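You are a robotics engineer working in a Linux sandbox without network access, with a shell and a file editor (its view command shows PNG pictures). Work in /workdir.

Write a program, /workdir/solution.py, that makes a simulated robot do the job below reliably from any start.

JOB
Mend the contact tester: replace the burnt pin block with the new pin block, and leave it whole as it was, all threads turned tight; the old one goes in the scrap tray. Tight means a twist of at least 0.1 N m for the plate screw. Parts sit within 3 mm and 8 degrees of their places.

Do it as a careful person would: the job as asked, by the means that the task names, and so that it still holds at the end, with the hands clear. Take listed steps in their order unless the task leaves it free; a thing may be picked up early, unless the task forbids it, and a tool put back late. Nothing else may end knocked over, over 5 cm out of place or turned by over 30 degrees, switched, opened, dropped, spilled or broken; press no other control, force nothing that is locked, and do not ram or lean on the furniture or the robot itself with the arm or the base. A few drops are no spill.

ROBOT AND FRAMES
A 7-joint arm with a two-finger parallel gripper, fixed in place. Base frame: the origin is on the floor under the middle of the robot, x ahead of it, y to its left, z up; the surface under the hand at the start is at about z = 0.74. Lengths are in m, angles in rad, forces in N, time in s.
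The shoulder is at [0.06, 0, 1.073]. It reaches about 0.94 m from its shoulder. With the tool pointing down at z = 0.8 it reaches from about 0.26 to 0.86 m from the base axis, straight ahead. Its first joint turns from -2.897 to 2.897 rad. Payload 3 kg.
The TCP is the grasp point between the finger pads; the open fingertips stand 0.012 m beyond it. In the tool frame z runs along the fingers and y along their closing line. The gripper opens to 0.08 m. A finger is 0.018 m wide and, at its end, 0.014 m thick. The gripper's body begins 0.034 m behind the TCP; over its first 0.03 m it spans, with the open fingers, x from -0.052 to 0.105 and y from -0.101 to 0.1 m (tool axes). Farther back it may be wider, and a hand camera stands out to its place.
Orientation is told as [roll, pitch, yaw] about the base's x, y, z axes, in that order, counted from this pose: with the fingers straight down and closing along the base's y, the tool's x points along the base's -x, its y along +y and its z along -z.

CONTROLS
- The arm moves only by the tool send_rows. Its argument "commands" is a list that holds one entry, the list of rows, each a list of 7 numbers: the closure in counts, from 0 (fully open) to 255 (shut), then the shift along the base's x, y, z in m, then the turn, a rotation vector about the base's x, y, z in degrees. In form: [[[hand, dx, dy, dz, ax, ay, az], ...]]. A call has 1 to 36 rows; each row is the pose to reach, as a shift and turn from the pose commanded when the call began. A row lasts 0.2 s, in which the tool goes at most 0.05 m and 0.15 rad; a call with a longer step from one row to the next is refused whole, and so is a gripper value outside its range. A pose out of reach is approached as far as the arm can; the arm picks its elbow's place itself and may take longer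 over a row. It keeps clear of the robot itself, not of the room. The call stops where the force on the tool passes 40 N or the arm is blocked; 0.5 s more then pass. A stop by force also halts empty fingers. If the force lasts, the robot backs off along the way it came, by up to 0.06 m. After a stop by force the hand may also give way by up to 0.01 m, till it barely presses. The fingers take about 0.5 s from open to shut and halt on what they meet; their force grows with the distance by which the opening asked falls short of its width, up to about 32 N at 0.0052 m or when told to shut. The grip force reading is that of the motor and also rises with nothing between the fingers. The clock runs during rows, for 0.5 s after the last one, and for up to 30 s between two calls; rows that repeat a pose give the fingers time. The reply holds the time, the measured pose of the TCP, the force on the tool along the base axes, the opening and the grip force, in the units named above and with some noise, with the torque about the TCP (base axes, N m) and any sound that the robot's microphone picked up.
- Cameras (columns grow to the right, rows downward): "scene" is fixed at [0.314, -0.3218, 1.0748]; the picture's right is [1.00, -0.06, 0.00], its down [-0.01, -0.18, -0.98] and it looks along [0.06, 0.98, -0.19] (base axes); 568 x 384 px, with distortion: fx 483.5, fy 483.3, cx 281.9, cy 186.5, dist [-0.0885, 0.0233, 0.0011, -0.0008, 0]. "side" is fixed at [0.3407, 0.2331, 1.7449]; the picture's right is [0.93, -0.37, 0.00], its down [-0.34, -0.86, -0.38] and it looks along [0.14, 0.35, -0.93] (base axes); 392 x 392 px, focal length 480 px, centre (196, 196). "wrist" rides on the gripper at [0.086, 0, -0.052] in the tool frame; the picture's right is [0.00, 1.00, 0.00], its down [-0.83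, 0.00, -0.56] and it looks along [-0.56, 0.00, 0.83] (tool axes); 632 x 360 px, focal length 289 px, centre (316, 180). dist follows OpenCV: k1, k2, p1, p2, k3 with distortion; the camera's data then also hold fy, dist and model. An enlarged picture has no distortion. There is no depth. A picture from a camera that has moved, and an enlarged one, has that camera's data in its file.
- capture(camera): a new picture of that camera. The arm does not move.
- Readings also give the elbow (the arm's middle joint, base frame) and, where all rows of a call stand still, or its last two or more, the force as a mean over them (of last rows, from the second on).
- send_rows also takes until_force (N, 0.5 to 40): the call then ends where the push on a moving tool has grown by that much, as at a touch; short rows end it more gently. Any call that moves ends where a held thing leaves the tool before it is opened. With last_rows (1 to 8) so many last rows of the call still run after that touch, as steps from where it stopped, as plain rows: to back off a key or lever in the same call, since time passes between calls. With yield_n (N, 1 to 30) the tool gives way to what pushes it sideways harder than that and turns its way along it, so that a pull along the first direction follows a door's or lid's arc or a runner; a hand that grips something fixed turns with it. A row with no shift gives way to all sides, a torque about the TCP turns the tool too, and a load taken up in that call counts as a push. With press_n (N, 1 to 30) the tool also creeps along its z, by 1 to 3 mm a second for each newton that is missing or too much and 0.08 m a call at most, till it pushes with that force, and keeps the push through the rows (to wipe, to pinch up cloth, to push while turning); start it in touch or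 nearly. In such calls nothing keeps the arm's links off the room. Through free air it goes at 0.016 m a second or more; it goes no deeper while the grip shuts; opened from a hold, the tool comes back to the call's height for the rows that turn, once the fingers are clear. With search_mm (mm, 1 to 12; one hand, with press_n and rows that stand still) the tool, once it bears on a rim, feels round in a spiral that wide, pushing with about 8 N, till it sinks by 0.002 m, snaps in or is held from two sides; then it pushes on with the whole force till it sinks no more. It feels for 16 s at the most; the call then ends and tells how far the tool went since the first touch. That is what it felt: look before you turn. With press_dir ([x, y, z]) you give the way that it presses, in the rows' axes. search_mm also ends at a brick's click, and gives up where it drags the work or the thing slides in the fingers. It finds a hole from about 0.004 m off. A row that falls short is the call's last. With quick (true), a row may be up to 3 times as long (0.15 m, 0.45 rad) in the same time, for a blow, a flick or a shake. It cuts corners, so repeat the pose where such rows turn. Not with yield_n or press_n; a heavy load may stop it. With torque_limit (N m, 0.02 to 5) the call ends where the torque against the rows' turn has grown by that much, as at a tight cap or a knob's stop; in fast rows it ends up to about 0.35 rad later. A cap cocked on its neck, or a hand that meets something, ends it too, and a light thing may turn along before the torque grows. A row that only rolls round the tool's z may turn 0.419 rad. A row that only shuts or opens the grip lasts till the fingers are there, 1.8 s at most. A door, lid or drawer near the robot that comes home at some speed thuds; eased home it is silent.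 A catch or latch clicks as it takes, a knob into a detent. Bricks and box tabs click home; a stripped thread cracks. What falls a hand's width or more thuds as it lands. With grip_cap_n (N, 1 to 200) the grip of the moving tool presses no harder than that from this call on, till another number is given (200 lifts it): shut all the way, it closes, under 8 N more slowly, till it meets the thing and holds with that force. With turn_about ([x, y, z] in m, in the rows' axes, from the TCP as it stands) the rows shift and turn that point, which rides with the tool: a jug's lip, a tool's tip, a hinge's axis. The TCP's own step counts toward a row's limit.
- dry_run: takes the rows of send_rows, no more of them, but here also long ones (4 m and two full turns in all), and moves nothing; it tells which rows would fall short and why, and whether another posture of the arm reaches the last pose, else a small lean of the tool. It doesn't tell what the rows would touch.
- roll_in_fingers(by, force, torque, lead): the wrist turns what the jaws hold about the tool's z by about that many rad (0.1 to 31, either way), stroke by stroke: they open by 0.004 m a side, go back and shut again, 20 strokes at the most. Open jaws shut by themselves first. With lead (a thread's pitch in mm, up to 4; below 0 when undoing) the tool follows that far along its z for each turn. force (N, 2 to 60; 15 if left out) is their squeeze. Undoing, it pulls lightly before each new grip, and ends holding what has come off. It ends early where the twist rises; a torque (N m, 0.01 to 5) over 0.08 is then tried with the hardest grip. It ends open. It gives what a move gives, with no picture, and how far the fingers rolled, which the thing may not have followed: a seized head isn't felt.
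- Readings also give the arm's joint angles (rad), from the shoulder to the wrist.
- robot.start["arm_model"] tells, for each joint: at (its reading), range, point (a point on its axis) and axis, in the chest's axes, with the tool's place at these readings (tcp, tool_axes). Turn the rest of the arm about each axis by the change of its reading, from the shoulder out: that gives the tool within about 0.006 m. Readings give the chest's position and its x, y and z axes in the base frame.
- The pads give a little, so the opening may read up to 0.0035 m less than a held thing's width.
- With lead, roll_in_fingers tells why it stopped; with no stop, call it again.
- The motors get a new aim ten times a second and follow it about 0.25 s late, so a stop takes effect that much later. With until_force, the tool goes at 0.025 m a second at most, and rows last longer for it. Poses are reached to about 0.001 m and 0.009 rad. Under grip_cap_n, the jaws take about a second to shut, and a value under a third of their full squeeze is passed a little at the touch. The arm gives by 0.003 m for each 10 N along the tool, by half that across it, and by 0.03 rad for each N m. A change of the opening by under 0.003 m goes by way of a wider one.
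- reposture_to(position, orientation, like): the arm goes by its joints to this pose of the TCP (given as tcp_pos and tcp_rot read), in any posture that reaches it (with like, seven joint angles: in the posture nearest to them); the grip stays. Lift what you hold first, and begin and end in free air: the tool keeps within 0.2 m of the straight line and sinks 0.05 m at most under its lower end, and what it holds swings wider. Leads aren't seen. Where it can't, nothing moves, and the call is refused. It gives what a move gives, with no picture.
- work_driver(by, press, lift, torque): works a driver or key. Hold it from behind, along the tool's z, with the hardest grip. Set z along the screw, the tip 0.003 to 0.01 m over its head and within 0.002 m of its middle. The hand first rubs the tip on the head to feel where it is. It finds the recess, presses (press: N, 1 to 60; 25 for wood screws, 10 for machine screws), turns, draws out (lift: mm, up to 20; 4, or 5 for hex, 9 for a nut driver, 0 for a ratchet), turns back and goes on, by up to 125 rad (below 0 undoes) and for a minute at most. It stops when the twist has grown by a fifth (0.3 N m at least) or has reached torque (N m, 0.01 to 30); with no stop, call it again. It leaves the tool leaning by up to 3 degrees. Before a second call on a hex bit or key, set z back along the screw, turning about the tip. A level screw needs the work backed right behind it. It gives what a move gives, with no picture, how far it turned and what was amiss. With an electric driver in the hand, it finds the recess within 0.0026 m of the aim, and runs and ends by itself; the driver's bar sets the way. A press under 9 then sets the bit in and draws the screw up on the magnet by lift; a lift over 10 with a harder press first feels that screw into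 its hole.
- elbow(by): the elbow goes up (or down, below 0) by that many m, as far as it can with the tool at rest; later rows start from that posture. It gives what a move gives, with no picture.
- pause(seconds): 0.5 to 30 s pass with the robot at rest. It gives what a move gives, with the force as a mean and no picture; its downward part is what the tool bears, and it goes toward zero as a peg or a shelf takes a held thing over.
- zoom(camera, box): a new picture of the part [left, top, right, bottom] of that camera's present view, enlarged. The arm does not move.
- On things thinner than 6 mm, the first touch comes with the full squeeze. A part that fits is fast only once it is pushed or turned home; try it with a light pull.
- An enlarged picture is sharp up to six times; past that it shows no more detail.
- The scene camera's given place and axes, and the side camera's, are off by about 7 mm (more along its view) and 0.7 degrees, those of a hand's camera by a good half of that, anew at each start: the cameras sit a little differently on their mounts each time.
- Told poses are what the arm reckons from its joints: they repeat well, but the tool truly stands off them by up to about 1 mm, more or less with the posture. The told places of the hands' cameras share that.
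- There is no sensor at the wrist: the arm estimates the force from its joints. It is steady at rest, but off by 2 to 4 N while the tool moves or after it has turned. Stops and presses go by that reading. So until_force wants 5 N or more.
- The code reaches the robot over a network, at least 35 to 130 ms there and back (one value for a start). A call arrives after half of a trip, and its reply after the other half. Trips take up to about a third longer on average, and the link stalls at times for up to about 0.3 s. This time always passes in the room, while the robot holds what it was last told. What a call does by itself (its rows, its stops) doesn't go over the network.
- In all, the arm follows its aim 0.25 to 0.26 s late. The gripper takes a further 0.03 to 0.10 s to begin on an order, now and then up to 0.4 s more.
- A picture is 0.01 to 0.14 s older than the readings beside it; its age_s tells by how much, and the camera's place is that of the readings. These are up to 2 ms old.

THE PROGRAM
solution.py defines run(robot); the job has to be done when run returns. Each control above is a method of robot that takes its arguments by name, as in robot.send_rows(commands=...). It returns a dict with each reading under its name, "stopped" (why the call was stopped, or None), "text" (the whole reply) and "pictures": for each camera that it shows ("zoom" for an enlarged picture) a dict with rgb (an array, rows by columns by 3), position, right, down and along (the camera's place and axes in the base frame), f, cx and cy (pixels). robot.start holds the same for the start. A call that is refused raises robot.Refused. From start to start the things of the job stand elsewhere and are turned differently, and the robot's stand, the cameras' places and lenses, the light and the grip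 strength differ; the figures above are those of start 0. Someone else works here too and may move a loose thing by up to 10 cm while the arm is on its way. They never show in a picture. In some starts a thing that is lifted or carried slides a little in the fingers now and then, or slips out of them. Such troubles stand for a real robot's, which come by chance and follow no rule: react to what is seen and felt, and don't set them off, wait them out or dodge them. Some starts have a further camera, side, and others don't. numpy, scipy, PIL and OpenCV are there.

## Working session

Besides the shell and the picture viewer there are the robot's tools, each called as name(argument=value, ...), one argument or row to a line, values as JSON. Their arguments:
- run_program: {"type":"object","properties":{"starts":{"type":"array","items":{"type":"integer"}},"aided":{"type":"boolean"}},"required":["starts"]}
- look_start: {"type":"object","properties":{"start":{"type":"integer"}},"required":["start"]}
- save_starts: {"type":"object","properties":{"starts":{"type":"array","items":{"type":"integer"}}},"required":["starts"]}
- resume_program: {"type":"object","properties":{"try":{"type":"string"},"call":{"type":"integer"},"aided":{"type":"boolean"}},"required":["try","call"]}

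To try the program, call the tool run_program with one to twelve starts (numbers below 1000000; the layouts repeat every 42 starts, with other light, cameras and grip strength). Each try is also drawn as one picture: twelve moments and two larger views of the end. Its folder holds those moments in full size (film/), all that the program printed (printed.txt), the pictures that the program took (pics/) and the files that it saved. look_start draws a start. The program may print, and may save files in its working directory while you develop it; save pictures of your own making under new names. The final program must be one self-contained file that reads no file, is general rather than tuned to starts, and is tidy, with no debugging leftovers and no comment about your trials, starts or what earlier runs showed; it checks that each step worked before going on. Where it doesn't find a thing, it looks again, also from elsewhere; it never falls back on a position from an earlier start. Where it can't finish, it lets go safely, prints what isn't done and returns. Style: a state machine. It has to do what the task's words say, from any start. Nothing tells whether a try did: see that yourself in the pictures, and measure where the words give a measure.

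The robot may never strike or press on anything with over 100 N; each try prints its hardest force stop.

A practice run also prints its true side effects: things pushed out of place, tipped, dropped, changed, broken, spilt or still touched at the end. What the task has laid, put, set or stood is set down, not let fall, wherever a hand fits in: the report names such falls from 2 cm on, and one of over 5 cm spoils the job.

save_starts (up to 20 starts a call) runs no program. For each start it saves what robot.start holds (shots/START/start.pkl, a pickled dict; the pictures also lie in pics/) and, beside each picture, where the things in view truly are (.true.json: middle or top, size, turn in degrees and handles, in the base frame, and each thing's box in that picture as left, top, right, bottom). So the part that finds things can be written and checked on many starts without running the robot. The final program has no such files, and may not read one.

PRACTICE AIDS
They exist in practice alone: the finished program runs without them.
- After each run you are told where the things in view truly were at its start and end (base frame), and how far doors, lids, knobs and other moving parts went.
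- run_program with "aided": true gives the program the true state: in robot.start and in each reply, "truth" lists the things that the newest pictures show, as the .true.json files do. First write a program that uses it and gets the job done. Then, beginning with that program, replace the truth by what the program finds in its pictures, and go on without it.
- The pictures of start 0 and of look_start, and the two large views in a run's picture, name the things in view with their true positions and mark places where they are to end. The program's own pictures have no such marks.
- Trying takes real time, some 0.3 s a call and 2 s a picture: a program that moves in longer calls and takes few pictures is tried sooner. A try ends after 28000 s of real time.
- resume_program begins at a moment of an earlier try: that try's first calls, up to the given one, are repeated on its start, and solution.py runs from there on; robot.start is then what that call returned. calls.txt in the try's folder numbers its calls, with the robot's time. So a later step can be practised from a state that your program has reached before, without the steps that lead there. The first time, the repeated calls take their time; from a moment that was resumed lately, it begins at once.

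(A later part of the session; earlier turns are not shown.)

```bash
cd /workdir; cat dev/wrap.py; cat L M build.sh; ls dev runs | head -200; ./L 032_49
```

```text
# ======== dev wrapper
import time, pickle, traceback, os
np.set_printoptions(precision=1, suppress=True, linewidth=250)
_L = open('log.txt', 'w'); _J = [None]; _N = [0]; _T = [0]; _C = [0]; _TR = [None]
def _log(*a): print('%6.1f' % _T[0], *a, file=_L, flush=True)
def _rel(p):
    b = _J[0].scene.base.pose if _J[0] else None
    return p if b is None else inv(b) @ p
def _p(p):
    if p is None: return 'None'
    q = _rel(p); y = yaw_of(q); return '%s y%.1f l%s' % (place_of(q) / MM, y / DEG, rotvec(q @ turn(z=-y))[:2] / DEG)
def _wrap(cls, name):
    def deco(f):
        old = getattr(cls, name); setattr(cls, name, lambda s, *a, **k: f(old, s, *a, **k))
    return deco
@_wrap(Arm, 'read')
def _(old, s, r):
    old(s, r); _T[0] = r['time_s']
    _log('   ', _p(s.pose @ DOWN), 'F', s.force, 'T%.2f o%.1f' % (s.twist, s.opening / MM), r.get('heard') or '', (s.stopped or '')[:150])
@_wrap(Arm, 'send')
def _(old, s, poses, **k):
    _log('  >', _p(poses[-1] @ DOWN), len(poses), k or '', 'gap%.0f' % (s.gap / MM))
    if _T[0] > LIMIT: raise SystemError('too long')
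    return old(s, poses, **k)
class _R:
    def __init__(s, r): s.r = r
    def __getattr__(s, n): return getattr(s.r, n)
    def capture(s, **k): r = s.r.capture(**k); _TR[0] = r.get('truth'); return r
    def zoom(s, **k): r = s.r.zoom(**k); _TR[0] = r.get('truth'); return r
@_wrap(Eye, 'develop')
def _(old, s, pic):
    v = old(s, pic); _N[0] += 1; v.n = _N[0]; sc = _J[0].scene
    pickle.dump(dict(picture=pic, mount=s.mount, tint=s.tint, opening=s.arm.opening, truth=_TR[0], hold=s.arm.hold, held=s.arm.held and s.arm.held.name,
                     poses={t.name: t.pose for t in sc.things}), open('v%03d.pkl' % v.n, 'wb'))
    _log('PIC', v.n, 'f%.0f' % v.focal, 'bias', (place_of(s.arm.pose) - place_of(s.arm.told)) / MM); return v
@_wrap(Scene, 'best_fit')
def _(old, s, v, th, *a, **k):
    f = old(s, v, th, *a, **k); _log('FIT', v.n, th.name, '%.2f' % f.support, _p(f.pose)); return f
@_wrap(Lookout, 'check_hold')
def _(old, s, *a):
    h = s.arm.hold; r = old(s, *a); d = s.arm.hold @ inv(h)
    _log('HOLD', s.arm.held.name, place_of(d) / MM, rotvec(d) / DEG, 'origin', (place_of(s.arm.hold) - place_of(h)) / MM); return r
def _trace(cls, name, show=lambda s, r: r):
    @_wrap(cls, name)
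    def _(old, s, *a, **k):
        t = time.process_time(); r = old(s, *a, **k); _log(name.upper(), show(s, r), 'cpu%.1f' % (time.process_time() - t)); return r
_trace(Lookout, 'screw_head', lambda s, r: r is not None and s.scene.base.pose[:3, :3].T @ r / MM)
_trace(Screwdriver, 'locate', lambda s, r: (_p(s.thing.pose), s.bar_out, _p(s.scene.rack.pose)))
_trace(Screwdriver, 'tip_height', lambda s, r: ('%.2f' % (r / MM), _p(s.thing.pose), s.arm.twist))
_trace(Pilot, 'choose_grasp', lambda s, r: (place_of(r[0]) / MM, yaw_of(r[0] @ DOWN) // DEG, tilt_of(r[0] @ DOWN) // DEG, r[1:]))
_trace(Handler, 'lower', lambda s, r: (s.arm.held.name, _p(s.arm.held.pose)))
for _s in set(State) - {State.DONE}: _trace(Job, _s.name.lower(), lambda s, r: '=> STATE ' + r.name)
_si = Setback.__init__
def _init(s, *a): _log('SETBACK', *a); _si(s, *a)
Setback.__init__ = _init
LIMIT = 2500
def run(robot):
    t = time.time(); _J[0] = j = Job(_R(robot))
    try: j.run()
    except Exception: print(traceback.format_exc()[-900:])
    print('sim %.0f real %.0f cpu %.0f pics %d' % (_T[0], time.time() - t, time.process_time(), _N[0]))
_trace(Hunt, 'run', lambda s, r: ('HUNT %.2f' % r.support, _p(r.pose)))
_trace(Scene, 'right_way_round', lambda s, r: ('%.2f' % r.support, _p(r.pose)))
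#!/bin/bash
# L 017_4 [pattern] : event lines of a run's log
grep -E '^ *[0-9.]+ [A-Z]' /workdir/runs/${1/_/_start}/log.txt | grep -v PIC | grep -E "${2:-.}" | sed -E 's/ +/ /g; s/np.float64//g; s/ cpu0.*//' | cut -c1-150
#!/bin/bash
# M 017_4 t0 t1 : all lines in a time range
awk -v a=$2 -v b=$3 '$1>=a && $1<=b' /workdir/runs/${1/_/_start}/log.txt | grep -E "${4:-.}" | sed -E 's/ +/ /g; s/np.float64//g; s/ cpu0.*//; s/stopped in row ([0-9]+): the force on the tool changed.*/TOUCH\1/; s/until_force/uf/' | cut -c1-150
#!/bin/bash
cd /workdir; cat src/*.py > solution.py; [ "$1" = final ] || cat dev/wrap.py $1 >> solution.py
cd /tmp && python -c "exec(open('/workdir/solution.py').read())" && echo built
dev:
cal.pkl
collect1.py
e1.py
ed.py
lib.py
m1.py
m2.py
m3.py
m4.py
meas.py
mk.py
p2.pkl
p4.pkl
show.py
t1.py
t10.py
t11.py
t12.py
t13.py
t14.py
t15.py
t2.py
t20.py
t21.py
t22.py
t23.py
t24.py
t25.py
t26.py
t27.py
t28.py
t29.py
t3.py
t30.py
t31.py
t32.py
t33.py
t34.py
t35.py
t36.py
t37.py
t38.py
t39.py
t4.py
t40.py
t5.py
t6.py
t7.py
t8.py
t9.py
tw.py
wrap.py
x.py
x1.py
x2.py
x3.py
x4.py
x5.py
x6.py
x7.py
xlib.py

runs:
003_start37
004_start37
005_start37
006_start37
007_start37
008_start37
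009_start37
010_start37
011_start37
012_start4
013_start0
013_start10
013_start18
013_start19
013_start25
013_start28
013_start3
013_start34
013_start38
013_start39
013_start5
013_start7
014_start38
015_start0
015_start10
015_start18
015_start25
015_start34
015_start39
015_start5
015_start7
016_start37
017_start37
017_start38
017_start4
018_start37
019_start37
019_start38
019_start4
020_start0
020_start1
020_start2
020_start3
021_start28
021_start37
021_start39
022_start0
023_start16
023_start18
023_start20
023_start22
023_start34
023_start35
023_start36
023_start38
023_start39
023_start4
023_start5
023_start7
024_start10
024_start18
024_start37
024_start38
024_start5
024_start6
024_start8
024_start9
025_start37
025_start38
025_start53
025_start54
025_start55
025_start56
025_start57
025_start59
025_start6
025_start61
025_start63
025_start8
026_start17
026_start21
026_start5
026_start8
027_start17
027_start18
027_start20
027_start21
027_start37
027_start5
027_start6
027_start8
028_start17
028_start21
028_start5
028_start8
029_start17
029_start20
029_start5
029_start8
030_start20
031_start18
031_start20
031_start5
031_start8
032_start42
032_start43
032_start44
032_start45
032_start46
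032_start47
032_start48
032_start49
032_start50
032_start51
032_start52
032_start58
 3.8 FIT 1 tester 0.73 [514.6 432.7 728.7] y-44.9 l[0. 0.]
 3.8 FIT 1 tester 0.73 [514.6 432.6 728.8] y-45.0 l[0. 0.]
 3.8 FIT 1 tester 0.23 [697. 613.5 738.4] y47.2 l[0. 0.]
 3.8 FIND_TESTER => STATE MAP_TABLE cpu1.1
 8.5 FIT 3 rack 0.83 [201.6 68.5 3.1] y0.4 l[0. 0.]
 8.5 FIT 3 rack 0.46 [ 33. -116.2 3.1] y-95.7 l[0. 0.]
 8.5 FIT 3 scrap tray 0.67 [ 61.5 -96.7 3.1] y97.7 l[0. 0.]
 8.5 FIT 3 leaflet 0.67 [-136.2 188.3 4.1] y1.9 l[60.5 2.1]
 8.5 FIT 3 leaflet 0.23 [-53.2 81.6 4.1] y-171.9 l[-59.9 -8.5]
 8.5 FIT 3 screw stand 0.74 [-193.8 28.1 3.1] y-178.7 l[0. 0.]
 8.5 FIT 3 screw stand 0.22 [-200.3 108.5 3.1] y75.0 l[0. 0.]
 8.5 FIT 3 screw stand 0.41 [ 86.4 -95.3 3.1] y97.0 l[0. 0.]
 8.5 FIT 3 screw stand 0.05 [-144.8 175. 3.1] y-160.7 l[0. 0.]
 8.5 FIT 3 screw stand 0.09 [-179.2 201.6 3.1] y-154.7 l[0. 0.]
 8.5 MAP_TABLE => STATE CALIBRATE cpu2.6
 33.2 FIT 9 screw head 0.78 [72. 0. 88.3] y0.0 l[0. 0.]
 33.2 SCREW_HEAD [0. 0. 0.3]
 35.6 FIT 10 screw head 0.84 [-71.9 0. 88.1] y0.0 l[0. 0.]
 35.6 SCREW_HEAD [0.1 0. 0.1]
 35.6 CALIBRATE => STATE FIND_NEW_BLOCK cpu2.2
 38.3 FIT 11 driver rack 0.84 [202.2 69.4 0.8] y0.1 l[0. 0.]
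 38.3 FIT 11 leaflet 0.67 [-136.4 189.1 1.8] y2.0 l[60.5 2.1]
 38.3 FIT 11 screw stand 0.82 [-194.5 28.8 0.8] y-180.0 l[0. 0.]
 38.3 FIT 12 scrap tray 0.54 [ 60.9 -94.7 0.8] y96.6 l[0. 0.]
 38.3 FIT 13 new pin block 0.71 [-202.5 83.1 0.8] y68.4 l[0. 0.]
 38.3 FIT 13 new pin block 0.42 [-199.6 73.9 12.8] y74.7 l[-86.8 23.7]
 38.3 FIT 13 new pin block 0.21 [-199.9 74.5 18.8] y152.6 l[-79.9 41.4]
 38.3 FIT 13 new pin block 0.43 [ 91.1 -100. 0.8] y-171.5 l[0. 0.]
 38.3 FIT 13 new pin block 0.49 [ 110.3 -110.3 12.8] y-174.2 l[ 9.1 -89.5]
 38.3 FIT 13 new pin block 0.34 [ 94.9 -98.9 18.8] y27.3 l[80. 41.3]
 38.3 FIT 13 new pin block 0.37 [-17.2 194.1 0.8] y91.8 l[0. 0.]
 38.3 FIT 13 new pin block 0.00 [ 27.5 177.8 12.8] y88.8 l[-90. 1.9]
 38.3 FIT 13 new pin block 0.22 [-21.8 176.2 18.8] y-179.0 l[-90. -1.6]
 38.3 FIT 13 new pin block 0.30 [-245.9 191.5 0.8] y-158.3 l[0. 0.]
 38.3 FIT 13 new pin block 0.42 [-251.6 191.7 12.8] y-83.8 l[89.5 9.8]
 38.3 FIT 13 new pin block 0.33 [-239.3 173.3 18.8] y-164.7 l[-86.8 -23.8]
 38.3 FIT 13 new pin block 0.00 [-107.7 175.5 0.8] y110.3 l[0. 0.]
 38.3 FIT 13 new pin block 0.00 [-100.5 177.2 12.8] y-93.6 l[89.8 -5.6]
 38.3 FIT 13 new pin block 0.08 [-116.7 177.7 18.8] y-5.0 l[89.7 -7.9]
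 38.3 FIT 14 new pin block 0.95 [-202.4 83.1 0.8] y68.1 l[0. 0.]
 55.9 RIGHT_WAY_ROUND ('0.70', '[-202.5 82.9 -0.4] y68.3 l[-1.4 -0. ]')
 55.9 FIND_NEW_BLOCK => STATE UNDO_SCREWS cpu5.4
 64.5 FIT 18 driver rack 0.94 [202.6 68.8 0.8] y-0.1 l[0. 0.]
 64.5 FIT 19 driver rack 0.89 [202.1 69.9 0.8] y0.2 l[0. 0.]
 64.5 FIT 19 electric driver 0.86 [203. 71. 6.4] y89.2 l[ 0.8 -0.3]
 64.5 LOCATE ('[202.4 69.9 6.1] y89.7 l[ 0.4 -0.1]', 'red', '[202.1 69.6 0.8] y0.2 l[0. 0.]')
 85.1 FIT 20 driver rack 0.95 [202.5 69.4 0.8] y-0.1 l[0. 0.]
 85.1 FIT 21 driver rack 0.91 [201.7 69.7 0.8] y0.1 l[0. 0.]
 85.1 FIT 21 electric driver 0.88 [202.4 69.8 6.4] y89.4 l[-0.9 -0.2]
 85.1 LOCATE ('[202. 69.4 5.9] y90.2 l[-1.3 0.2]', 'green', '[202. 69.6 0.8] y-0.0 l[0. 0.]')
 85.1 CHOOSE_GRASP (array([ 0., 0., 199.]), (0.0), (0.0), (0.042, 0.056))
 105.0 FIT 22 electric driver 0.71 [ 73.3 0.1 117.5] y90.1 l[ 0.5 -0.3]
 105.0 HOLD electric driver [ 1.1 0.1 -0.5] [ 0.1 -0.6 -0. ] origin [-1. -0.4 -0.5]
 112.2 TIP_HEIGHT ('0.05', '[72. 0.6 89.4] y90.0 l[0.1 0. ]', -0.01)
 113.8 TIP_HEIGHT ('2.25', '[72.3 0.6 91.6] y90.0 l[ 0.1 -0.1]', -0.07)
 115.4 TIP_HEIGHT ('5.75', '[72.3 1.2 95.1] y90.0 l[ 0.2 -0.1]', -0.26)
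 117.0 TIP_HEIGHT ('5.75', '[72.5 1.3 95.1] y90.0 l[ 0.2 -0.1]', -0.18)
 126.0 UNDO_SCREWS => STATE UNDO_SCREWS cpu2.1
 128.7 FIT 23 electric driver 0.76 [-72.8 -1.3 116.9] y105.0 l[-0.2 0.2]
 128.7 HOLD electric driver [0.1 0. 0.1] [-0.1 -0. -0. ] origin [-0. 0.3 0.1]
 135.8 TIP_HEIGHT ('0.35', '[-72.4 0.7 89.7] y104.9 l[0.2 0. ]', -0.01)
 137.5 TIP_HEIGHT ('1.75', '[-72.2 0.5 91.1] y104.9 l[-0. -0.1]', -0.22)
 139.1 TIP_HEIGHT ('5.55', '[-72.4 1. 94.9] y104.9 l[ 0.2 -0.1]', -0.1)
 140.7 TIP_HEIGHT ('5.95', '[-72.3 1.2 95.3] y104.9 l[ 0.2 -0. ]', -0.04)
 142.4 TIP_HEIGHT ('5.95', '[-72.3 1.2 95.3] y104.9 l[ 0.2 -0. ]', -0.05)
 150.9 UNDO_SCREWS => STATE STOW_DRIVER
 155.9 FIT 24 electric driver 0.74 [203. 68. 87.1] y90.2 l[-0.4 -0.2]
 155.9 HOLD electric driver [-0. 0. 0.] [-0.1 0.1 -0.1] origin [0.2 0.3 0. ]
 166.9 LOWER ('electric driver', '[201.6 69.4 53.9] y89.9 l[-0.1 0.2]')
 186.9 STOW_DRIVER => STATE CHECK_LOOSE
 194.2 FIT 25 screw head 0.75 [72. 0. 94.3] y0.0 l[0. 0.]
 194.2 SCREW_HEAD [0. 0. 6.3]
 196.3 FIT 26 screw head 0.78 [-72. 0. 93.9] y0.0 l[0. 0.]
 196.3 SCREW_HEAD [-0. 0. 5.9]
 196.3 CHECK_LOOSE => STATE SET_TO_DRIVE
 202.6 FIT 27 driver rack 0.93 [202.2 69.4 0.8] y-0.1 l[0. 0.]
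 202.6 FIT 28 driver rack 0.87 [201.7 69.5 0.8] y0.2 l[0. 0.]
 202.6 FIT 28 electric driver 0.89 [202.5 72.1 6.5] y-98.4 l[ 2.1 -0.3]
 202.6 LOCATE ('[201.6 71.4 6. ] y-97.6 l[1.5 0.2]', 'green', '[201.9 69.5 0.8] y0.0 l[0. 0.]')
 223.7 FIT 29 driver rack 0.96 [202.1 69.6 0.8] y-0.1 l[0. 0.]
 223.7 FIT 30 driver rack 0.91 [201.6 69.6 0.8] y0.1 l[0. 0.]
 223.7 FIT 30 electric driver 0.90 [201.7 69.7 6.4] y-99.3 l[-1.2 0.7]
 223.7 LOCATE ('[201.2 69.4 6.1] y-98.8 l[-1.5 1. ]', 'red', '[201.8 69.6 0.8] y0.0 l[0. 0.]') cpu1.0
 223.7 SET_TO_DRIVE => STATE TAKE_APART cpu1.7
 227.6 CHOOSE_GRASP (array([-6. , 0. , 13.5]), (179.0), (0.0), (0.058, 0.07200000000000001))
 231.7 FIT 32 nest plate 0.70 [-0.5 -0.2 78. ] y0.0 l[0. 0.]
 247.0 FIT 33 nest plate 0.70 [-140. -130.3 61.2] y-0.0 l[-0.3 0.1]
 247.0 HOLD nest plate [ 0. 0.1 -0.3] [-0.3 -0.1 0.3] origin [ 0. 0.2 -0.3]
 254.7 LOWER ('nest plate', '[-140.1 -130.2 0.1] y-0.0 l[-0.1 0.1]')
 261.2 FIT 34 nest plate 0.73 [-139.9 -129.6 0.8] y-0.0 l[0. 0.]
 261.2 TAKE_APART => STATE TAKE_APART cpu1.6
 266.5 CHOOSE_GRASP (array([ 0. , 0. , 13.5]), (89.0), (0.0), (0.02, 0.034))
 269.5 FIT 36 first spacer 0.92 [71.6 -0.3 64. ] y0.0 l[0. 0.]
 284.4 FIT 37 first spacer 0.69 [ 180.2 -107.5 57.5] y0.1 l[-4.4 -0. ]
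 284.4 HOLD first spacer [-0.3 0.1 0.1] [ 0. -0.2 0. ] origin [-0.3 0.1 0.1]
 291.7 LOWER ('first spacer', '[ 180.3 -110.2 0.1] y0.1 l[ 0.1 -0. ]')
 297.8 FIT 38 first spacer 0.85 [ 180.3 -110.9 0.5] y-0.0 l[0. 0.]
 297.8 TAKE_APART => STATE TAKE_APART cpu1.0
 302.4 CHOOSE_GRASP (array([ 0. , 0. , 13.5]), (89.0), (0.0), (0.02, 0.034))
 305.5 FIT 40 second spacer 0.91 [-72.3 -0.4 64. ] y0.0 l[0. 0.]
 320.8 FIT 41 second spacer 0.87 [ -20.3 -210.5 61.3] y0.2 l[-0.8 0. ]
 320.8 HOLD second spacer [ 0.3 0.1 -0.8] [0. 1. 0.] origin [ 0.6 0.1 -0.8]
 329.8 LOWER ('second spacer', '[ -20.4 -209.4 0.8] y-0.3 l[ 0.1 -0. ]')
 336.3 FIT 42 second spacer 0.86 [ -20.1 -209.7 0.5] y-0.0 l[0. 0.]
 336.3 TAKE_APART => STATE TAKE_APART cpu1.1
 340.7 CHOOSE_GRASP (array([-4. , 0. , 13.2]), (179.0), (0.0), (0.04, 0.054))
 344.9 FIT 44 keeper plate 0.88 [-0.6 -0.4 56. ] y0.0 l[0. 0.]
 364.6 FIT 45 keeper plate 0.83 [ 140.7 -209.3 60.7] y-179.8 l[ 0.1 -0.1]
 364.6 HOLD keeper plate [-0.1 0.1 0.2] [-0. -0.4 -0. ] origin [-0.2 0.1 0.2]
 372.0 LOWER ('keeper plate', '[ 140.1 -210.2 -0.1] y-179.8 l[ 0.1 -0.1]')
 377.9 FIT 46 keeper plate 0.94 [ 139.2 -210.2 0.8] y-179.8 l[0. 0.]
 377.9 TAKE_APART => STATE SCRAP_BURNT_BLOCK cpu1.4
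 377.9 CHOOSE_GRASP (array([ 0. , 0. , 20.3]), (179.0), (0.0), (0.036000000000000004, 0.05)) cpu2.2
 386.9 FIT 47 burnt pin block 0.70 [23.3 -0.4 40. ] y-0.9 l[0. 0.]
 404.4 FIT 48 scrap tray 0.77 [ 57.3 -89.8 0.8] y97.8 l[0. 0.]
 404.4 FIT 49 burnt pin block 0.94 [ 59.9 -95.4 65.7] y-143.2 l[-1. 1.3]
 404.4 HOLD burnt pin block [ 0.3 0.1 -0.8] [ 0. 1.7 -0. ] origin [ 0.9 0.1 -0.7]
 416.5 FIT 50 burnt pin block 0.75 [ 57.7 -89.1 24.9] y-141.9 l[ 0.4 -0.1]
 416.5 HOLD burnt pin block [ 0.4 -0. -0.4] [ 0.1 -0.4 -0.1] origin [ 0.2 -0.1 -0.4]
 424.4 FIT 51 burnt pin block 0.82 [ 58.3 -88.2 24.8] y-142.1 l[ 0.1 -0.2]
 424.4 HOLD burnt pin block [-0.2 0. 0.1] [ 0. -0. -0.] origin [-0.2 0. 0.1]
 434.7 FIT 52 burnt pin block 0.82 [ 56.5 -89.4 24.9] y-142.0 l[-0.2 0.2]
 434.7 HOLD burnt pin block [-0. 0. 0.] [ 0. -0. -0.] origin [-0. 0. 0.]
 441.2 FIT 53 burnt pin block 0.82 [ 56. -88.5 25. ] y-142.2 l[0.1 0.2]
 441.2 HOLD burnt pin block [-0. 0. 0.] [-0. -0. -0.] origin [-0. 0. 0.]
 448.9 SETBACK the burnt pin block does not go down to its place
 448.9 SETBACK the hand cannot bring the burnt pin block to its place
 448.9 SETBACK the hand cannot bring the burnt pin block to its place
 448.9 SETBACK the hand cannot bring the burnt pin block to its place
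 448.9 SETBACK the hand cannot bring the burnt pin block to its place
 448.9 SETBACK the hand cannot bring the burnt pin block to its place
 459.1 FIT 55 burnt pin block 0.91 [ -99.6 -229.8 60.8] y-45.3 l[-0.7 -0.6]
 459.1 HOLD burnt pin block [-0.1 -0. 0.1] [ 0.1 0.9 -0. ] origin [ 0.2 -0. 0.1]
 468.9 LOWER ('burnt pin block', '[ -99.8 -229.7 1.8] y-44.9 l[-0.2 -0.1]')
 475.4 FIT 56 burnt pin block 0.96 [-100.1 -229.8 0.8] y-45.0 l[0. 0.]
```

```bash
cd /workdir; ./M 032_49 395 450; cat dev/lib.py dev/show.py; cd dev; python show.py 032_49 11 12 48 50
```

```text
 395.8 [23.8 0.1 63.2] y179.2 l[-0.1 -0.3] F [ 0.1 0.5 -2.4] T-0.29 o35.3 
 395.8 > [ 23.5 -0.2 120.1] y179.1 l[-0. -0.3] 13 {'uf': 14} gap29
 399.0 [ 22.7 0.3 119.9] y179.2 l[-0.1 -0.3] F [ 0.2 -2.3 0.6] T-0.02 o35.3 
 399.0 > [ 60.4 -95.1 84.7] y36.6 l[-0.2 0.3] 23 gap29
 404.4 [ 60.1 -95.4 84.9] y36.6 l[-0.1 0.2] F [ 5.8 3.9 -0.7] T0.11 o35.3 
 404.4 PIC 48 f329 bias [ 0.4 -0.7 0. ]
 404.4 FIT 48 scrap tray 0.77 [ 57.3 -89.8 0.8] y97.8 l[0. 0.]
 404.4 PIC 49 f436 bias [ 0.4 -0.6 0. ]
 404.4 FIT 49 burnt pin block 0.94 [ 59.9 -95.4 65.7] y-143.2 l[-1. 1.3]
 404.4 HOLD burnt pin block [ 0.3 0.1 -0.8] [ 0. 1.7 -0. ] origin [ 0.9 0.1 -0.7]
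 404.4 > [ 57.1 -90. 84.9] y37.8 l[ 0.9 -1. ] 3 gap29
 406.5 [ 57.2 -90.4 84.8] y37.5 l[ 0.7 -1.3] F [ 5.5 1.7 -1.1] T0.25 o35.3 
 406.5 > [ 57.1 -90. 28. ] y37.8 l[ 0.9 -1. ] 20 {'uf': 10} gap29
 410.9 [ 56.5 -88.9 37.4] y37.6 l[ 1.1 -1. ] F [-0.5 1.5 3.1] T-0.04 o35.3 TOUCH19
 410.9 > [ 57.1 -90. 28. ] y37.8 l[ 0.9 -1. ] 5 {'uf': 10} gap29
 412.2 [ 57. -89.4 37.3] y37.6 l[ 1. -1.] F [-0.4 -1.1 2.5] T-0.09 o35.3 TOUCH4
 412.2 > [ 57.1 -90. 28. ] y37.8 l[ 0.9 -1. ] 5 {'uf': 10} gap29
 413.6 [ 57.5 -89.9 37.3] y38.0 l[ 1. -0.8] F [ 0. -0.3 5. ] T0.21 o35.3 TOUCH4
 413.6 > [ 57.5 -89.9 40.3] y38.0 l[ 1. -0.8] 5 {'uf': 14} gap29
 415.2 [ 57. -91.1 39.1] y38.0 l[ 0.6 -1. ] F [ 0.4 -0.1 -1.4] T0.02 o35.3 
 415.2 > [ 57.5 -89.9 43.3] y38.0 l[ 1. -0.8] 3 {'uf': 14} gap29
 416.5 [ 58.4 -89.1 43.4] y38.0 l[ 1. -0.8] F [-1.1 -0.2 0.1] T-0.14 o35.3 
 416.5 PIC 50 f434 bias [ 0.2 -0.3 0.1]
 416.5 FIT 50 burnt pin block 0.75 [ 57.7 -89.1 24.9] y-141.9 l[ 0.4 -0.1]
 416.5 HOLD burnt pin block [ 0.4 -0. -0.4] [ 0.1 -0.4 -0.1] origin [ 0.2 -0.1 -0.4]
 416.5 > [ 58.3 -89.1 27.6] y37.7 l[ 0.7 -0.7] 7 {'uf': 10} gap29
 418.7 [ 57.2 -88.3 37.6] y37.6 l[ 1.2 -0.8] F [ 0.6 -1.9 1.6] T0.16 o35.3 TOUCH5
 418.7 > [ 58.3 -89.1 27.6] y37.7 l[ 0.7 -0.7] 5 {'uf': 10} gap29
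 420.1 [ 57.9 -89.1 37.3] y37.6 l[ 1. -0.7] F [ 0.4 -0.1 1.3] T-0.12 o35.3 TOUCH4
 420.1 > [ 58.3 -89.1 27.6] y37.7 l[ 0.7 -0.7] 5 {'uf': 10} gap29
 421.4 [ 58.1 -88.6 37.4] y37.8 l[ 0.9 -0.8] F [-0.7 0.1 3.5] T0.04 o35.3 TOUCH4
 421.4 > [ 58.1 -88.6 40.4] y37.8 l[ 0.9 -0.8] 5 {'uf': 14} gap29
 423.2 [ 57.8 -89.8 39.8] y37.7 l[ 0.3 -1. ] F [ 0.5 0.2 -0.6] T-0.03 o35.3 
 423.2 > [ 58.1 -88.6 43.4] y37.8 l[ 0.9 -0.8] 3 {'uf': 14} gap29
 424.4 [ 57.7 -88.5 43.7] y37.8 l[ 0.8 -0.8] F [ 0.2 0.7 -0.7] T-0.07 o35.3 
 424.4 PIC 51 f432 bias [ 0.6 -0.6 0.1]
 424.4 FIT 51 burnt pin block 0.82 [ 58.3 -88.2 24.8] y-142.1 l[ 0.1 -0.2]
 424.4 HOLD burnt pin block [-0.2 0. 0.1] [ 0. -0. -0.] origin [-0.2 0. 0.1]
 424.4 > [ 56.3 -90.7 43.7] y37.7 l[ 0.7 -0.6] 3 gap29
 426.0 [ 56.3 -89.9 43.6] y37.7 l[ 0.6 -0.4] F [1.1 0.7 0.1] T0.05 o35.3 
 426.0 > [ 56.3 -90.7 27.7] y37.7 l[ 0.7 -0.6] 7 {'uf': 10} gap29
 427.8 [ 56.3 -90.1 37.2] y37.8 l[ 0.9 -0.2] F [-1.8 0.8 4. ] T-0.13 o35.3 TOUCH6
 427.8 > [ 56.3 -90.7 27.7] y37.7 l[ 0.7 -0.6] 5 {'uf': 10} gap29
 429.2 [ 56.6 -90.1 37.3] y37.7 l[ 0.9 -0.7] F [-0.5 -1. 4. ] T0.06 o35.3 TOUCH4
 429.2 > [ 56.3 -90.7 27.7] y37.7 l[ 0.7 -0.6] 5 {'uf': 10} gap29
 430.5 [ 56.1 -89.7 37.3] y37.8 l[ 0.8 -0.7] F [ 0.4 -1.3 3.5] T-0.11 o35.3 TOUCH4
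 430.5 > [ 56.3 -90.7 27.7] y37.7 l[ 0.7 -0.6] 5 {'uf': 10} gap29
 431.9 [ 56.4 -90.1 37.3] y37.8 l[ 0.7 -0.7] F [ 0.1 -0.6 3.7] T0.01 o35.3 TOUCH4
 431.9 > [ 56.4 -90.1 40.3] y37.8 l[ 0.7 -0.7] 5 {'uf': 14} gap29
 433.5 [ 55.9 -90.8 39.3] y37.8 l[ 0.3 -1. ] F [ 0.1 0.3 -0.8] T0.10 o35.3 
 433.5 > [ 56.4 -90.1 43.3] y37.8 l[ 0.7 -0.7] 3 {'uf': 14} gap29
 434.7 [ 56. -89.4 44. ] y37.8 l[ 0.5 -0.5] F [ 1.1 -0.3 0. ] T-0.15 o35.3 
 434.7 PIC 52 f432 bias [ 0.9 -1. -0.1]
 434.7 FIT 52 burnt pin block 0.82 [ 56.5 -89.4 24.9] y-142.0 l[-0.2 0.2]
 434.7 HOLD burnt pin block [-0. 0. 0.] [ 0. -0. -0.] origin [-0. 0. 0.]
 434.7 > [ 56.5 -89. 27.7] y37.7 l[ 0.7 -0.6] 7 {'uf': 10} gap29
 436.9 [ 57. -89. 37.4] y37.8 l[ 0.6 -0.4] F [-1.6 -0.3 3. ] T0.12 o35.3 TOUCH6
 436.9 > [ 56.5 -89. 27.7] y37.7 l[ 0.7 -0.6] 5 {'uf': 10} gap29
 438.3 [ 57.1 -88.9 37.3] y37.7 l[ 0.9 -0.4] F [ 0.9 -1.5 3. ] T-0.04 o35.3 TOUCH4
 438.3 > [ 57.1 -88.9 40.3] y37.7 l[ 0.9 -0.4] 5 {'uf': 14} gap29
 440.0 [ 57.2 -89.9 39.3] y37.7 l[ 0.8 -0.5] F [ 0.6 0.3 -1.3] T-0.03 o35.3 
 440.0 > [ 57.1 -88.9 43.3] y37.7 l[ 0.9 -0.4] 3 {'uf': 14} gap29
 441.2 [ 56.5 -88.6 43.8] y37.7 l[ 0.8 -0.5] F [-1.1 0.3 -0.4] T-0.14 o35.3 
 441.2 PIC 53 f432 bias [ 0.3 -0.6 0.2]
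 441.2 FIT 53 burnt pin block 0.82 [ 56. -88.5 25. ] y-142.2 l[0.1 0.2]
 441.2 HOLD burnt pin block [-0. 0. 0.] [-0. -0. -0.] origin [-0. 0. 0.]
 441.2 > [ 57.9 -91. 44. ] y37.7 l[ 0.7 -0.6] 3 gap29
 442.9 [ 57.8 -90.2 44.7] y37.6 l[ 0.2 -0.7] F [-1.6 0.9 0. ] T0.07 o35.3 
 442.9 > [ 57.9 -91. 27.8] y37.7 l[ 0.7 -0.6] 7 {'uf': 10} gap29
 444.6 [ 57.9 -90.1 37.2] y37.7 l[ 1.1 -0.6] F [ 0.4 -1.5 4.4] T0.09 o35.3 TOUCH6
 444.6 > [ 57.9 -91. 27.8] y37.7 l[ 0.7 -0.6] 5 {'uf': 10} gap29
 446.0 [ 58.4 -90.7 37.3] y37.7 l[ 1. -0.6] F [-0.4 -0.9 2.7] T0.03 o35.3 TOUCH4
 446.0 > [ 58.4 -90.7 40.3] y37.7 l[ 1. -0.6] 5 {'uf': 14} gap29
 447.6 [ 58.1 -91.1 39.5] y37.7 l[ 0.6 -0.8] F [-0.4 0. -1.3] T-0.02 o35.3 
 447.6 > [ 58.4 -90.7 43.3] y37.7 l[ 1. -0.6] 3 {'uf': 14} gap29
 448.9 [ 57.7 -91.2 43.5] y37.8 l[ 1. -0.5] F [-0.9 -1. 0.4] T-0.01 o35.3 
 448.9 SETBACK the burnt pin block does not go down to its place
 448.9 SETBACK the hand cannot bring the burnt pin block to its place
 448.9 SETBACK the hand cannot bring the burnt pin block to its place
 448.9 SETBACK the hand cannot bring the burnt pin block to its place
 448.9 SETBACK the hand cannot bring the burnt pin block to its place
 448.9 SETBACK the hand cannot bring the burnt pin block to its place
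 448.9 > [ -0. -142.4 347.4] y90.0 l[-24.2 0. ] 18 gap29
import pickle,glob,time,sys,os
def _src(upto): return ''.join(open(f).read() for f in sorted(glob.glob('/workdir/src/*.py')) if int(os.path.basename(f)[:2])<=upto)
open('/tmp/cat.py','w').write(_src(99)); exec(compile(_src(99),'/tmp/cat.py','exec'))
np.set_printoptions(precision=2,suppress=True,linewidth=200)
def sets():
    for f in sorted(glob.glob('/workdir/runs/01[45]_*/all.pkl')): yield f.split('/')[-2][9:],pickle.load(open(f,'rb'))
def mkview(d,mount=np.eye(4),tint=np.array([.05,.2])): return View(d['picture'],mount,tint,d['opening'])
def six(p): return np.r_[p[:3,3]/MM,rotvec(p)/DEG]
def paint(v,bodies,screens=(),label='',sc=1,mask=None):
    im=v.rgb[...,::-1].clip(0,255).astype(np.uint8).copy()
    if mask is not None: im[mask]=im[mask]//2+np.array([0,127,0],np.uint8)
    im=cv2.resize(im,None,fx=sc,fy=sc,interpolation=cv2.INTER_CUBIC)
    for sh,po in bodies:
        if po is None: continue
        for a in (v.outline(sh,po,[s for s in screens if s[1] is not po])[1]+.5)*sc-.5: cv2.circle(im,tuple(np.round(a*8).astype(int)),6,(255,0,255),-1,cv2.LINE_AA,3)
    cv2.putText(im,label,(3,12),0,.4,(0,255,255));return im
def sheet(ims,n=3,out='a'):
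    ims=list(ims)
    while len(ims)%n: ims.append(ims[0]*0)
    cv2.imwrite(f'/workdir/pics/{out}.png',np.vstack([np.hstack(ims[i:i+n]) for i in range(0,len(ims),n)]))
MO=np.eye(4);MO[:3]=np.c_[(0,1,0),(-.8269,0,-.5624),(-.5624,0,.8269),CAMERA_PLACE]
def old(run,name,mount=np.eye(4),opening=.08):
    d=pickle.load(open(glob.glob(f'/workdir/runs/{run}*/{name}.pkl')[0],'rb'))
    v=View(d,mount,np.array([.07,.2]),opening); v.T=flat(*d['c'][:2],TABLE,-45*DEG); v.name=name; v.truth=d['truth']; return v
def oldcal(run):
    vs=[old(run,f'cal{i}') for i in range(5)]+[old(run,'over0')]+([old(run,'t0')] if run=='004' else [])
    T=fit(vs,WHOLE_TESTER,vs[0].T,slack(5,5,.3,0,0,2),mount=slack(5,5,5,.6,.6,.6),reaches=(24,16,10,6,3,2,2))
    return inv(vs[0].told)@vs[0].pose,T
def misfit(vs,sh,P,scr=()):
    o=[]
    for v in vs:
        _,px,n=v.outline(sh,P,scr);a,f=v.edge_offsets(px,n,4);o.append(np.where(f,a,3))
    o=np.concatenate(o);return np.mean(o**2/(1+o**2))
def load(run,n):
    d=pickle.load(open(glob.glob(f'/workdir/runs/{run}/v{n:03d}.pkl')[0],'rb')); v=View(d['picture'],d['mount'],d['tint'],d['opening']); v.d=d; v.n=n
    S=Scene()
    for t in S.things: t.pose=d['poses'].get(t.name)
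    return v,S
from lib import *
# show.py run n n n ... [run n ...]; overlay = poses believed BEFORE the picture; negative n = no overlay
ims=[]
for a in sys.argv[1:]:
    if '_' in a or '*' in a: run=a.replace('_','_start'); continue
    v,S=load(run,abs(int(a))); ims.append(paint(v,S.bodies() if int(a)>0 else [],S.bodies(),run+' '+a))
sheet(ims,min(3,len(ims)))
```

View /workdir/pics/a.png

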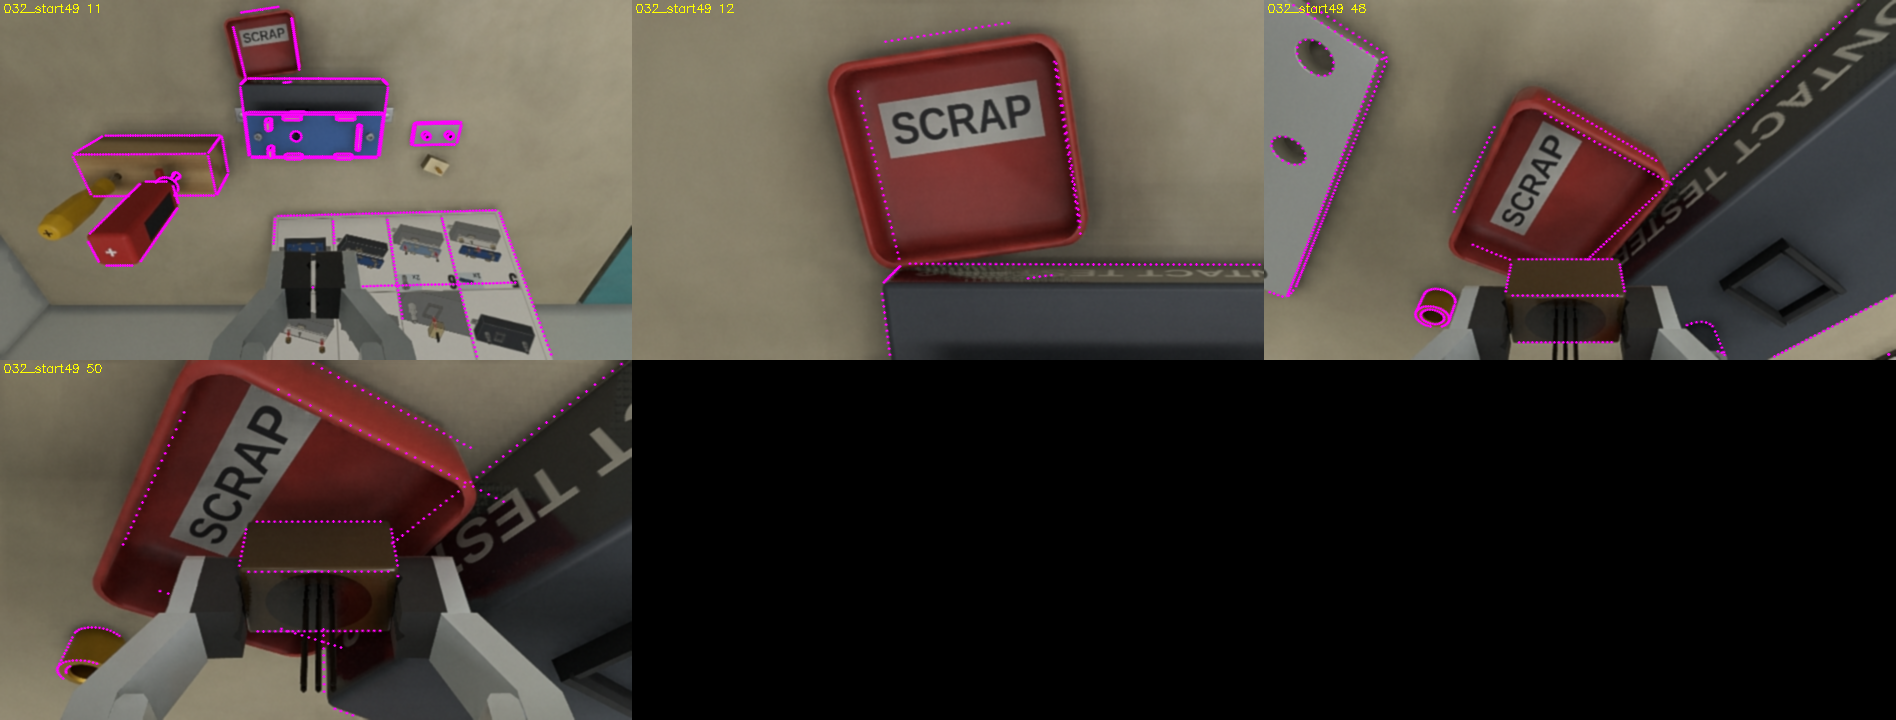

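```bash
cd /workdir; ./L 032_52 'SETBACK|STATE|tray|HUNT|RIGHT|CHOOSE|LOWER' | tail -60; grep -n PIC runs/032_start52/log.txt | tail -25 | cut -c1-40
```

```text
 2.7 FIND_TESTER => STATE MAP_TABLE cpu1.4
 7.4 FIT 3 scrap tray 0.68 [-100. -131.2 1.5] y175.1 l[0. 0.]
 7.4 MAP_TABLE => STATE CALIBRATE cpu2.8
 33.1 CALIBRATE => STATE FIND_NEW_BLOCK cpu2.0
 35.7 FIT 12 scrap tray 0.62 [-101.7 -129.9 0.6] y175.1 l[0. 0.]
 51.7 RIGHT_WAY_ROUND ('0.71', '[-269.8 -28.9 0.1] y86.7 l[ 1. -0.1]')
 51.7 FIND_NEW_BLOCK => STATE UNDO_SCREWS cpu4.4
 81.3 CHOOSE_GRASP (array([ 0., 0., 199.]), (0.0), (0.0), (0.042, 0.056))
 122.8 UNDO_SCREWS => STATE UNDO_SCREWS cpu2.1
 147.0 UNDO_SCREWS => STATE STOW_DRIVER
 162.5 LOWER ('electric driver', '[202.2 68.8 53.6] y97.4 l[0. 0.1]')
 182.3 STOW_DRIVER => STATE CHECK_LOOSE
 191.7 CHECK_LOOSE => STATE SET_TO_DRIVE
 216.0 SET_TO_DRIVE => STATE TAKE_APART cpu1.7
 219.5 CHOOSE_GRASP (array([-6. , 0. , 13.5]), (179.0), (0.0), (0.058, 0.07200000000000001))
 246.4 LOWER ('nest plate', '[ 79.8 -149.6 0.3] y0.0 l[-0.2 0.1]')
 252.4 TAKE_APART => STATE TAKE_APART cpu1.4
 257.8 CHOOSE_GRASP (array([ 0. , 0. , 13.5]), (89.0), (0.0), (0.02, 0.034))
 273.1 SETBACK the first spacer is no longer in the fingers
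 284.4 RUN ('HUNT 0.85', '[71.8 -0.4 64.2] y21.7 l[-0.2 -0.4]') cpu6.2
 306.8 RIGHT_WAY_ROUND ('0.90', '[71.9 -0.3 64.3] y21.7 l[0.3 0.4]')
 311.8 CHOOSE_GRASP (array([ 0. , 0. , 13.5]), (44.0), (0.0), (0.02, 0.034))
 338.6 LOWER ('first spacer', '[ 239.7 -109.9 0.9] y44.9 l[-0.1 -0.1]')
 345.6 TAKE_APART => STATE TAKE_APART cpu8.4
 350.1 CHOOSE_GRASP (array([ 0. , 0. , 13.5]), (134.0), (0.0), (0.02, 0.034))
 376.9 LOWER ('second spacer', '[-220. -109.8 0.7] y0.2 l[-0.1 0.2]')
 383.3 TAKE_APART => STATE TAKE_APART cpu1.1
 387.8 CHOOSE_GRASP (array([-4. , 0. , 13.2]), (179.0), (0.0), (0.04, 0.054))
 415.0 LOWER ('keeper plate', '[ 0.6 -250. 0.5] y0.3 l[-0.1 0.4]')
 420.9 TAKE_APART => STATE SCRAP_BURNT_BLOCK cpu1.1
 420.9 CHOOSE_GRASP (array([ 0. , 0. , 20.3]), (179.0), (0.0), (0.036000000000000004, 0.05))
 439.1 FIT 56 scrap tray 0.49 [-102.8 -141.4 0.6] y175.2 l[0. 0.]
 439.1 FIT 57 scrap tray 0.64 [-109.5 -137.9 0.6] y85.1 l[0. 0.]
 439.1 FIT 58 scrap tray 0.73 [-109.1 -133.3 0.6] y85.2 l[0. 0.]
 442.2 FIT 59 scrap tray 0.95 [-110.7 -133.9 0.6] y85.4 l[0. 0.]
 450.7 LOWER ('burnt pin block', '[-110.8 -133.9 4.2] y-34.8 l[-0. 0.]')
 456.6 SCRAP_BURNT_BLOCK => STATE PUT_TOGETHER cpu2.6
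 456.6 CHOOSE_GRASP (array([ 0. , 0. , 20.3]), (0.0), (0.0), (0.036000000000000004, 0.05))
 487.6 LOWER ('new pin block', '[24.1 0. 41.1] y-180.0 l[-0. 0.1]')
 493.9 PUT_TOGETHER => STATE PUT_TOGETHER cpu1.4
 493.9 CHOOSE_GRASP (array([-4. , 0. , 13.2]), (179.0), (0.0), (0.04, 0.054))
 513.8 SETBACK the keeper plate is no longer in the fingers
 527.5 RUN ('HUNT 0.63', '[ -1.9 -103. 12.7] y-8.3 l[-18.1 7.1]') cpu9.2
 550.4 RIGHT_WAY_ROUND ('0.60', '[ -2.1 -102.6 11.9] y-8.4 l[-18.1 7.1]')
 550.4 SETBACK there is no way to take hold of the keeper plate as it lies
 557.8 CHOOSE_GRASP (array([ 0., 0., 199.]), (179.0), (0.0), (0.042, 0.056))
 574.8 SETBACK there is no way to get at the keeper plate
 574.8 SETBACK there is no way to get at the keeper plate
 574.8 SETBACK there is no way to get at the keeper plate
 574.8 SETBACK there is no way to get at the keeper plate
 589.0 LOWER ('electric driver', '[202.6 68.8 54.2] y-82.6 l[-0.1 0.1]')
433: 383.3 PIC 50 f510 bias [ 0.   0.7 -
440: 387.8 PIC 51 f289 bias [0.1 0.8 0.1
444: 392.0 PIC 52 f304 bias [ 0.1  1.  -
456: 407.7 PIC 53 f289 bias [-0.   1.2  
470: 420.9 PIC 54 f299 bias [0.1 0.5 0.5
476: 424.4 PIC 55 f510 bias [0.  0.6 0.1
488: 439.1 PIC 56 f312 bias [0.1 0.8 0.1
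490: 439.1 PIC 57 f289 bias [ 0.2  0.8 -
492: 439.1 PIC 58 f312 bias [ 0.2  0.8 -
496: 442.2 PIC 59 f311 bias [-0.   0.8 -
498: 442.2 PIC 60 f402 bias [-0.1  0.8 -
514: 456.6 PIC 61 f505 bias [0.1 0.7 0.1
522: 461.2 PIC 62 f512 bias [-0.1  1.2 -
534: 478.2 PIC 63 f400 bias [0.1 0.7 0. 
550: 493.9 PIC 64 f510 bias [ 0.2  0.5 -
558: 497.8 PIC 65 f302 bias [ 0.   0.9 -
577: 520.2 PIC 66 f328 bias [ 0.1  1.  -
580: 523.6 PIC 67 f316 bias [0.1 1.  0.1
583: 527.5 PIC 68 f316 bias [-0.   0.5  
587: 543.1 PIC 69 f361 bias [0.1 0.9 0.2
590: 546.5 PIC 70 f339 bias [-0.2  0.6 -
593: 550.4 PIC 71 f339 bias [0.2 0.4 0. 
598: 555.0 PIC 72 f289 bias [ 0.1  0.9 -
601: 557.8 PIC 73 f289 bias [-0.2  0.9 -
625: 578.4 PIC 74 f348 bias [ 0.2  0.7 -
```

```bash
cd /workdir/dev; python show.py 032_52 12 -69 -70 -71 72 59; cd ..; ./M 032_52 497 515; ./M 032_52 262 274
```

```text
 497.8 [ -1.3 -249.8 74. ] y179.9 l[-0. -0.2] F [ 0.9 -0.6 0.2] T0.16 o54.2 
 497.8 PIC 65 f302 bias [ 0. 0.9 -0.2]
 497.8 FIT 65 keeper plate 0.92 [ 1.8 -250.5 0.6] y0.0 l[0. 0.]
 497.8 > [ -2.2 -250.5 13.8] y-180.0 l[0. 0.] 24 {'uf': 10} gap54
 503.4 [ -1.6 -250.4 14.6] y179.9 l[-0. -0.3] F [0. 0.9 0.8] T-0.09 o54.2 
 503.4 > [ -2. -250.5 14. ] y180.0 l[-0. -0.1] 2 gap33
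 505.1 [ -1.7 -250.5 14.6] y179.9 l[-0.1 -0.3] F [-0.1 0.7 0.4] T-0.06 o39.5 
 505.1 > [ -2. -250.5 17.1] y180.0 l[-0. -0.1] 5 {'uf': 14} gap33
 506.6 [ -1.8 -250.7 17.1] y179.9 l[-0. -0.3] F [ 0.1 0. -1.7] T0.06 o39.5 
 506.6 > [ -2. -250.5 74.1] y-180.0 l[ 0. -0.3] 13 {'uf': 14} gap33
 509.8 [ -1.9 -250.1 73.8] y179.9 l[-0. -0.3] F [-0.7 -0.5 -1.3] T-0.10 o39.5 
 509.8 > [ -3.5 0. 129.9] y180.0 l[-0. -0.3] 15 gap33
 512.6 [ -3. -71.4 114.4] y179.8 l[-0.1 -0.5] F [-0.8 -0.1 0.3] T-0.04 o32.5 stopped in row 12: the held thing left the tool; the commanded pose is no
 512.6 > [ -3. -71.4 114.4] y179.8 l[-0.1 -0.5] 2 gap40
 513.8 [ -3.8 -71.2 114.3] y179.8 l[-0.1 -0.4] F [-0.6 0.3 0.4] T0.00 o39.5 
 513.8 SETBACK the keeper plate is no longer in the fingers
 513.8 > [ -42.7 -107.7 250.5] y40.0 l[-1.4 1.7] 23 gap40
 266.2 [72.4 -0.6 78.1] y90.1 l[-0.1 -0.1] F [0.6 0.8 1. ] T0.22 o33.6 
 266.2 > [72.3 -0.3 77.6] y90.0 l[-0. -0.] 2 gap13
 267.4 [72.6 -0.3 77.4] y90.1 l[-0.1 -0.1] F [1. 0.8 0.4] T0.14 o19.9 
 267.4 > [72.4 -0.3 80.6] y90.0 l[-0.1 -0. ] 6 {'uf': 14} gap13
 269.1 [72.7 -0.5 80. ] y90.1 l[-0.1 -0.1] F [-0.2 0. -0.6] T0.04 o19.9 
 269.1 > [ 72.4 -0.3 137.6] y90.0 l[-0.1 0. ] 13 {'uf': 14} gap13
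 272.0 [ 72.3 -0.6 128.2] y90.1 l[-0.1 -0.1] F [-0.2 -0.3 -0.2] T-0.10 o12.9 stopped in row 12: the held thing left the tool; the commanded pose is no
 272.0 > [ 72.3 -0.6 128.2] y90.1 l[-0.1 -0.1] 2 gap20
 273.1 [ 72.2 -0.7 128.3] y90.1 l[-0.1 -0.1] F [-0.5 -0.3 -0.4] T-0.10 o19.9 
 273.1 SETBACK the first spacer is no longer in the fingers
 273.1 > [ 29. -36.8 250.5] y40.0 l[-1.4 1.7] 10 gap20
```

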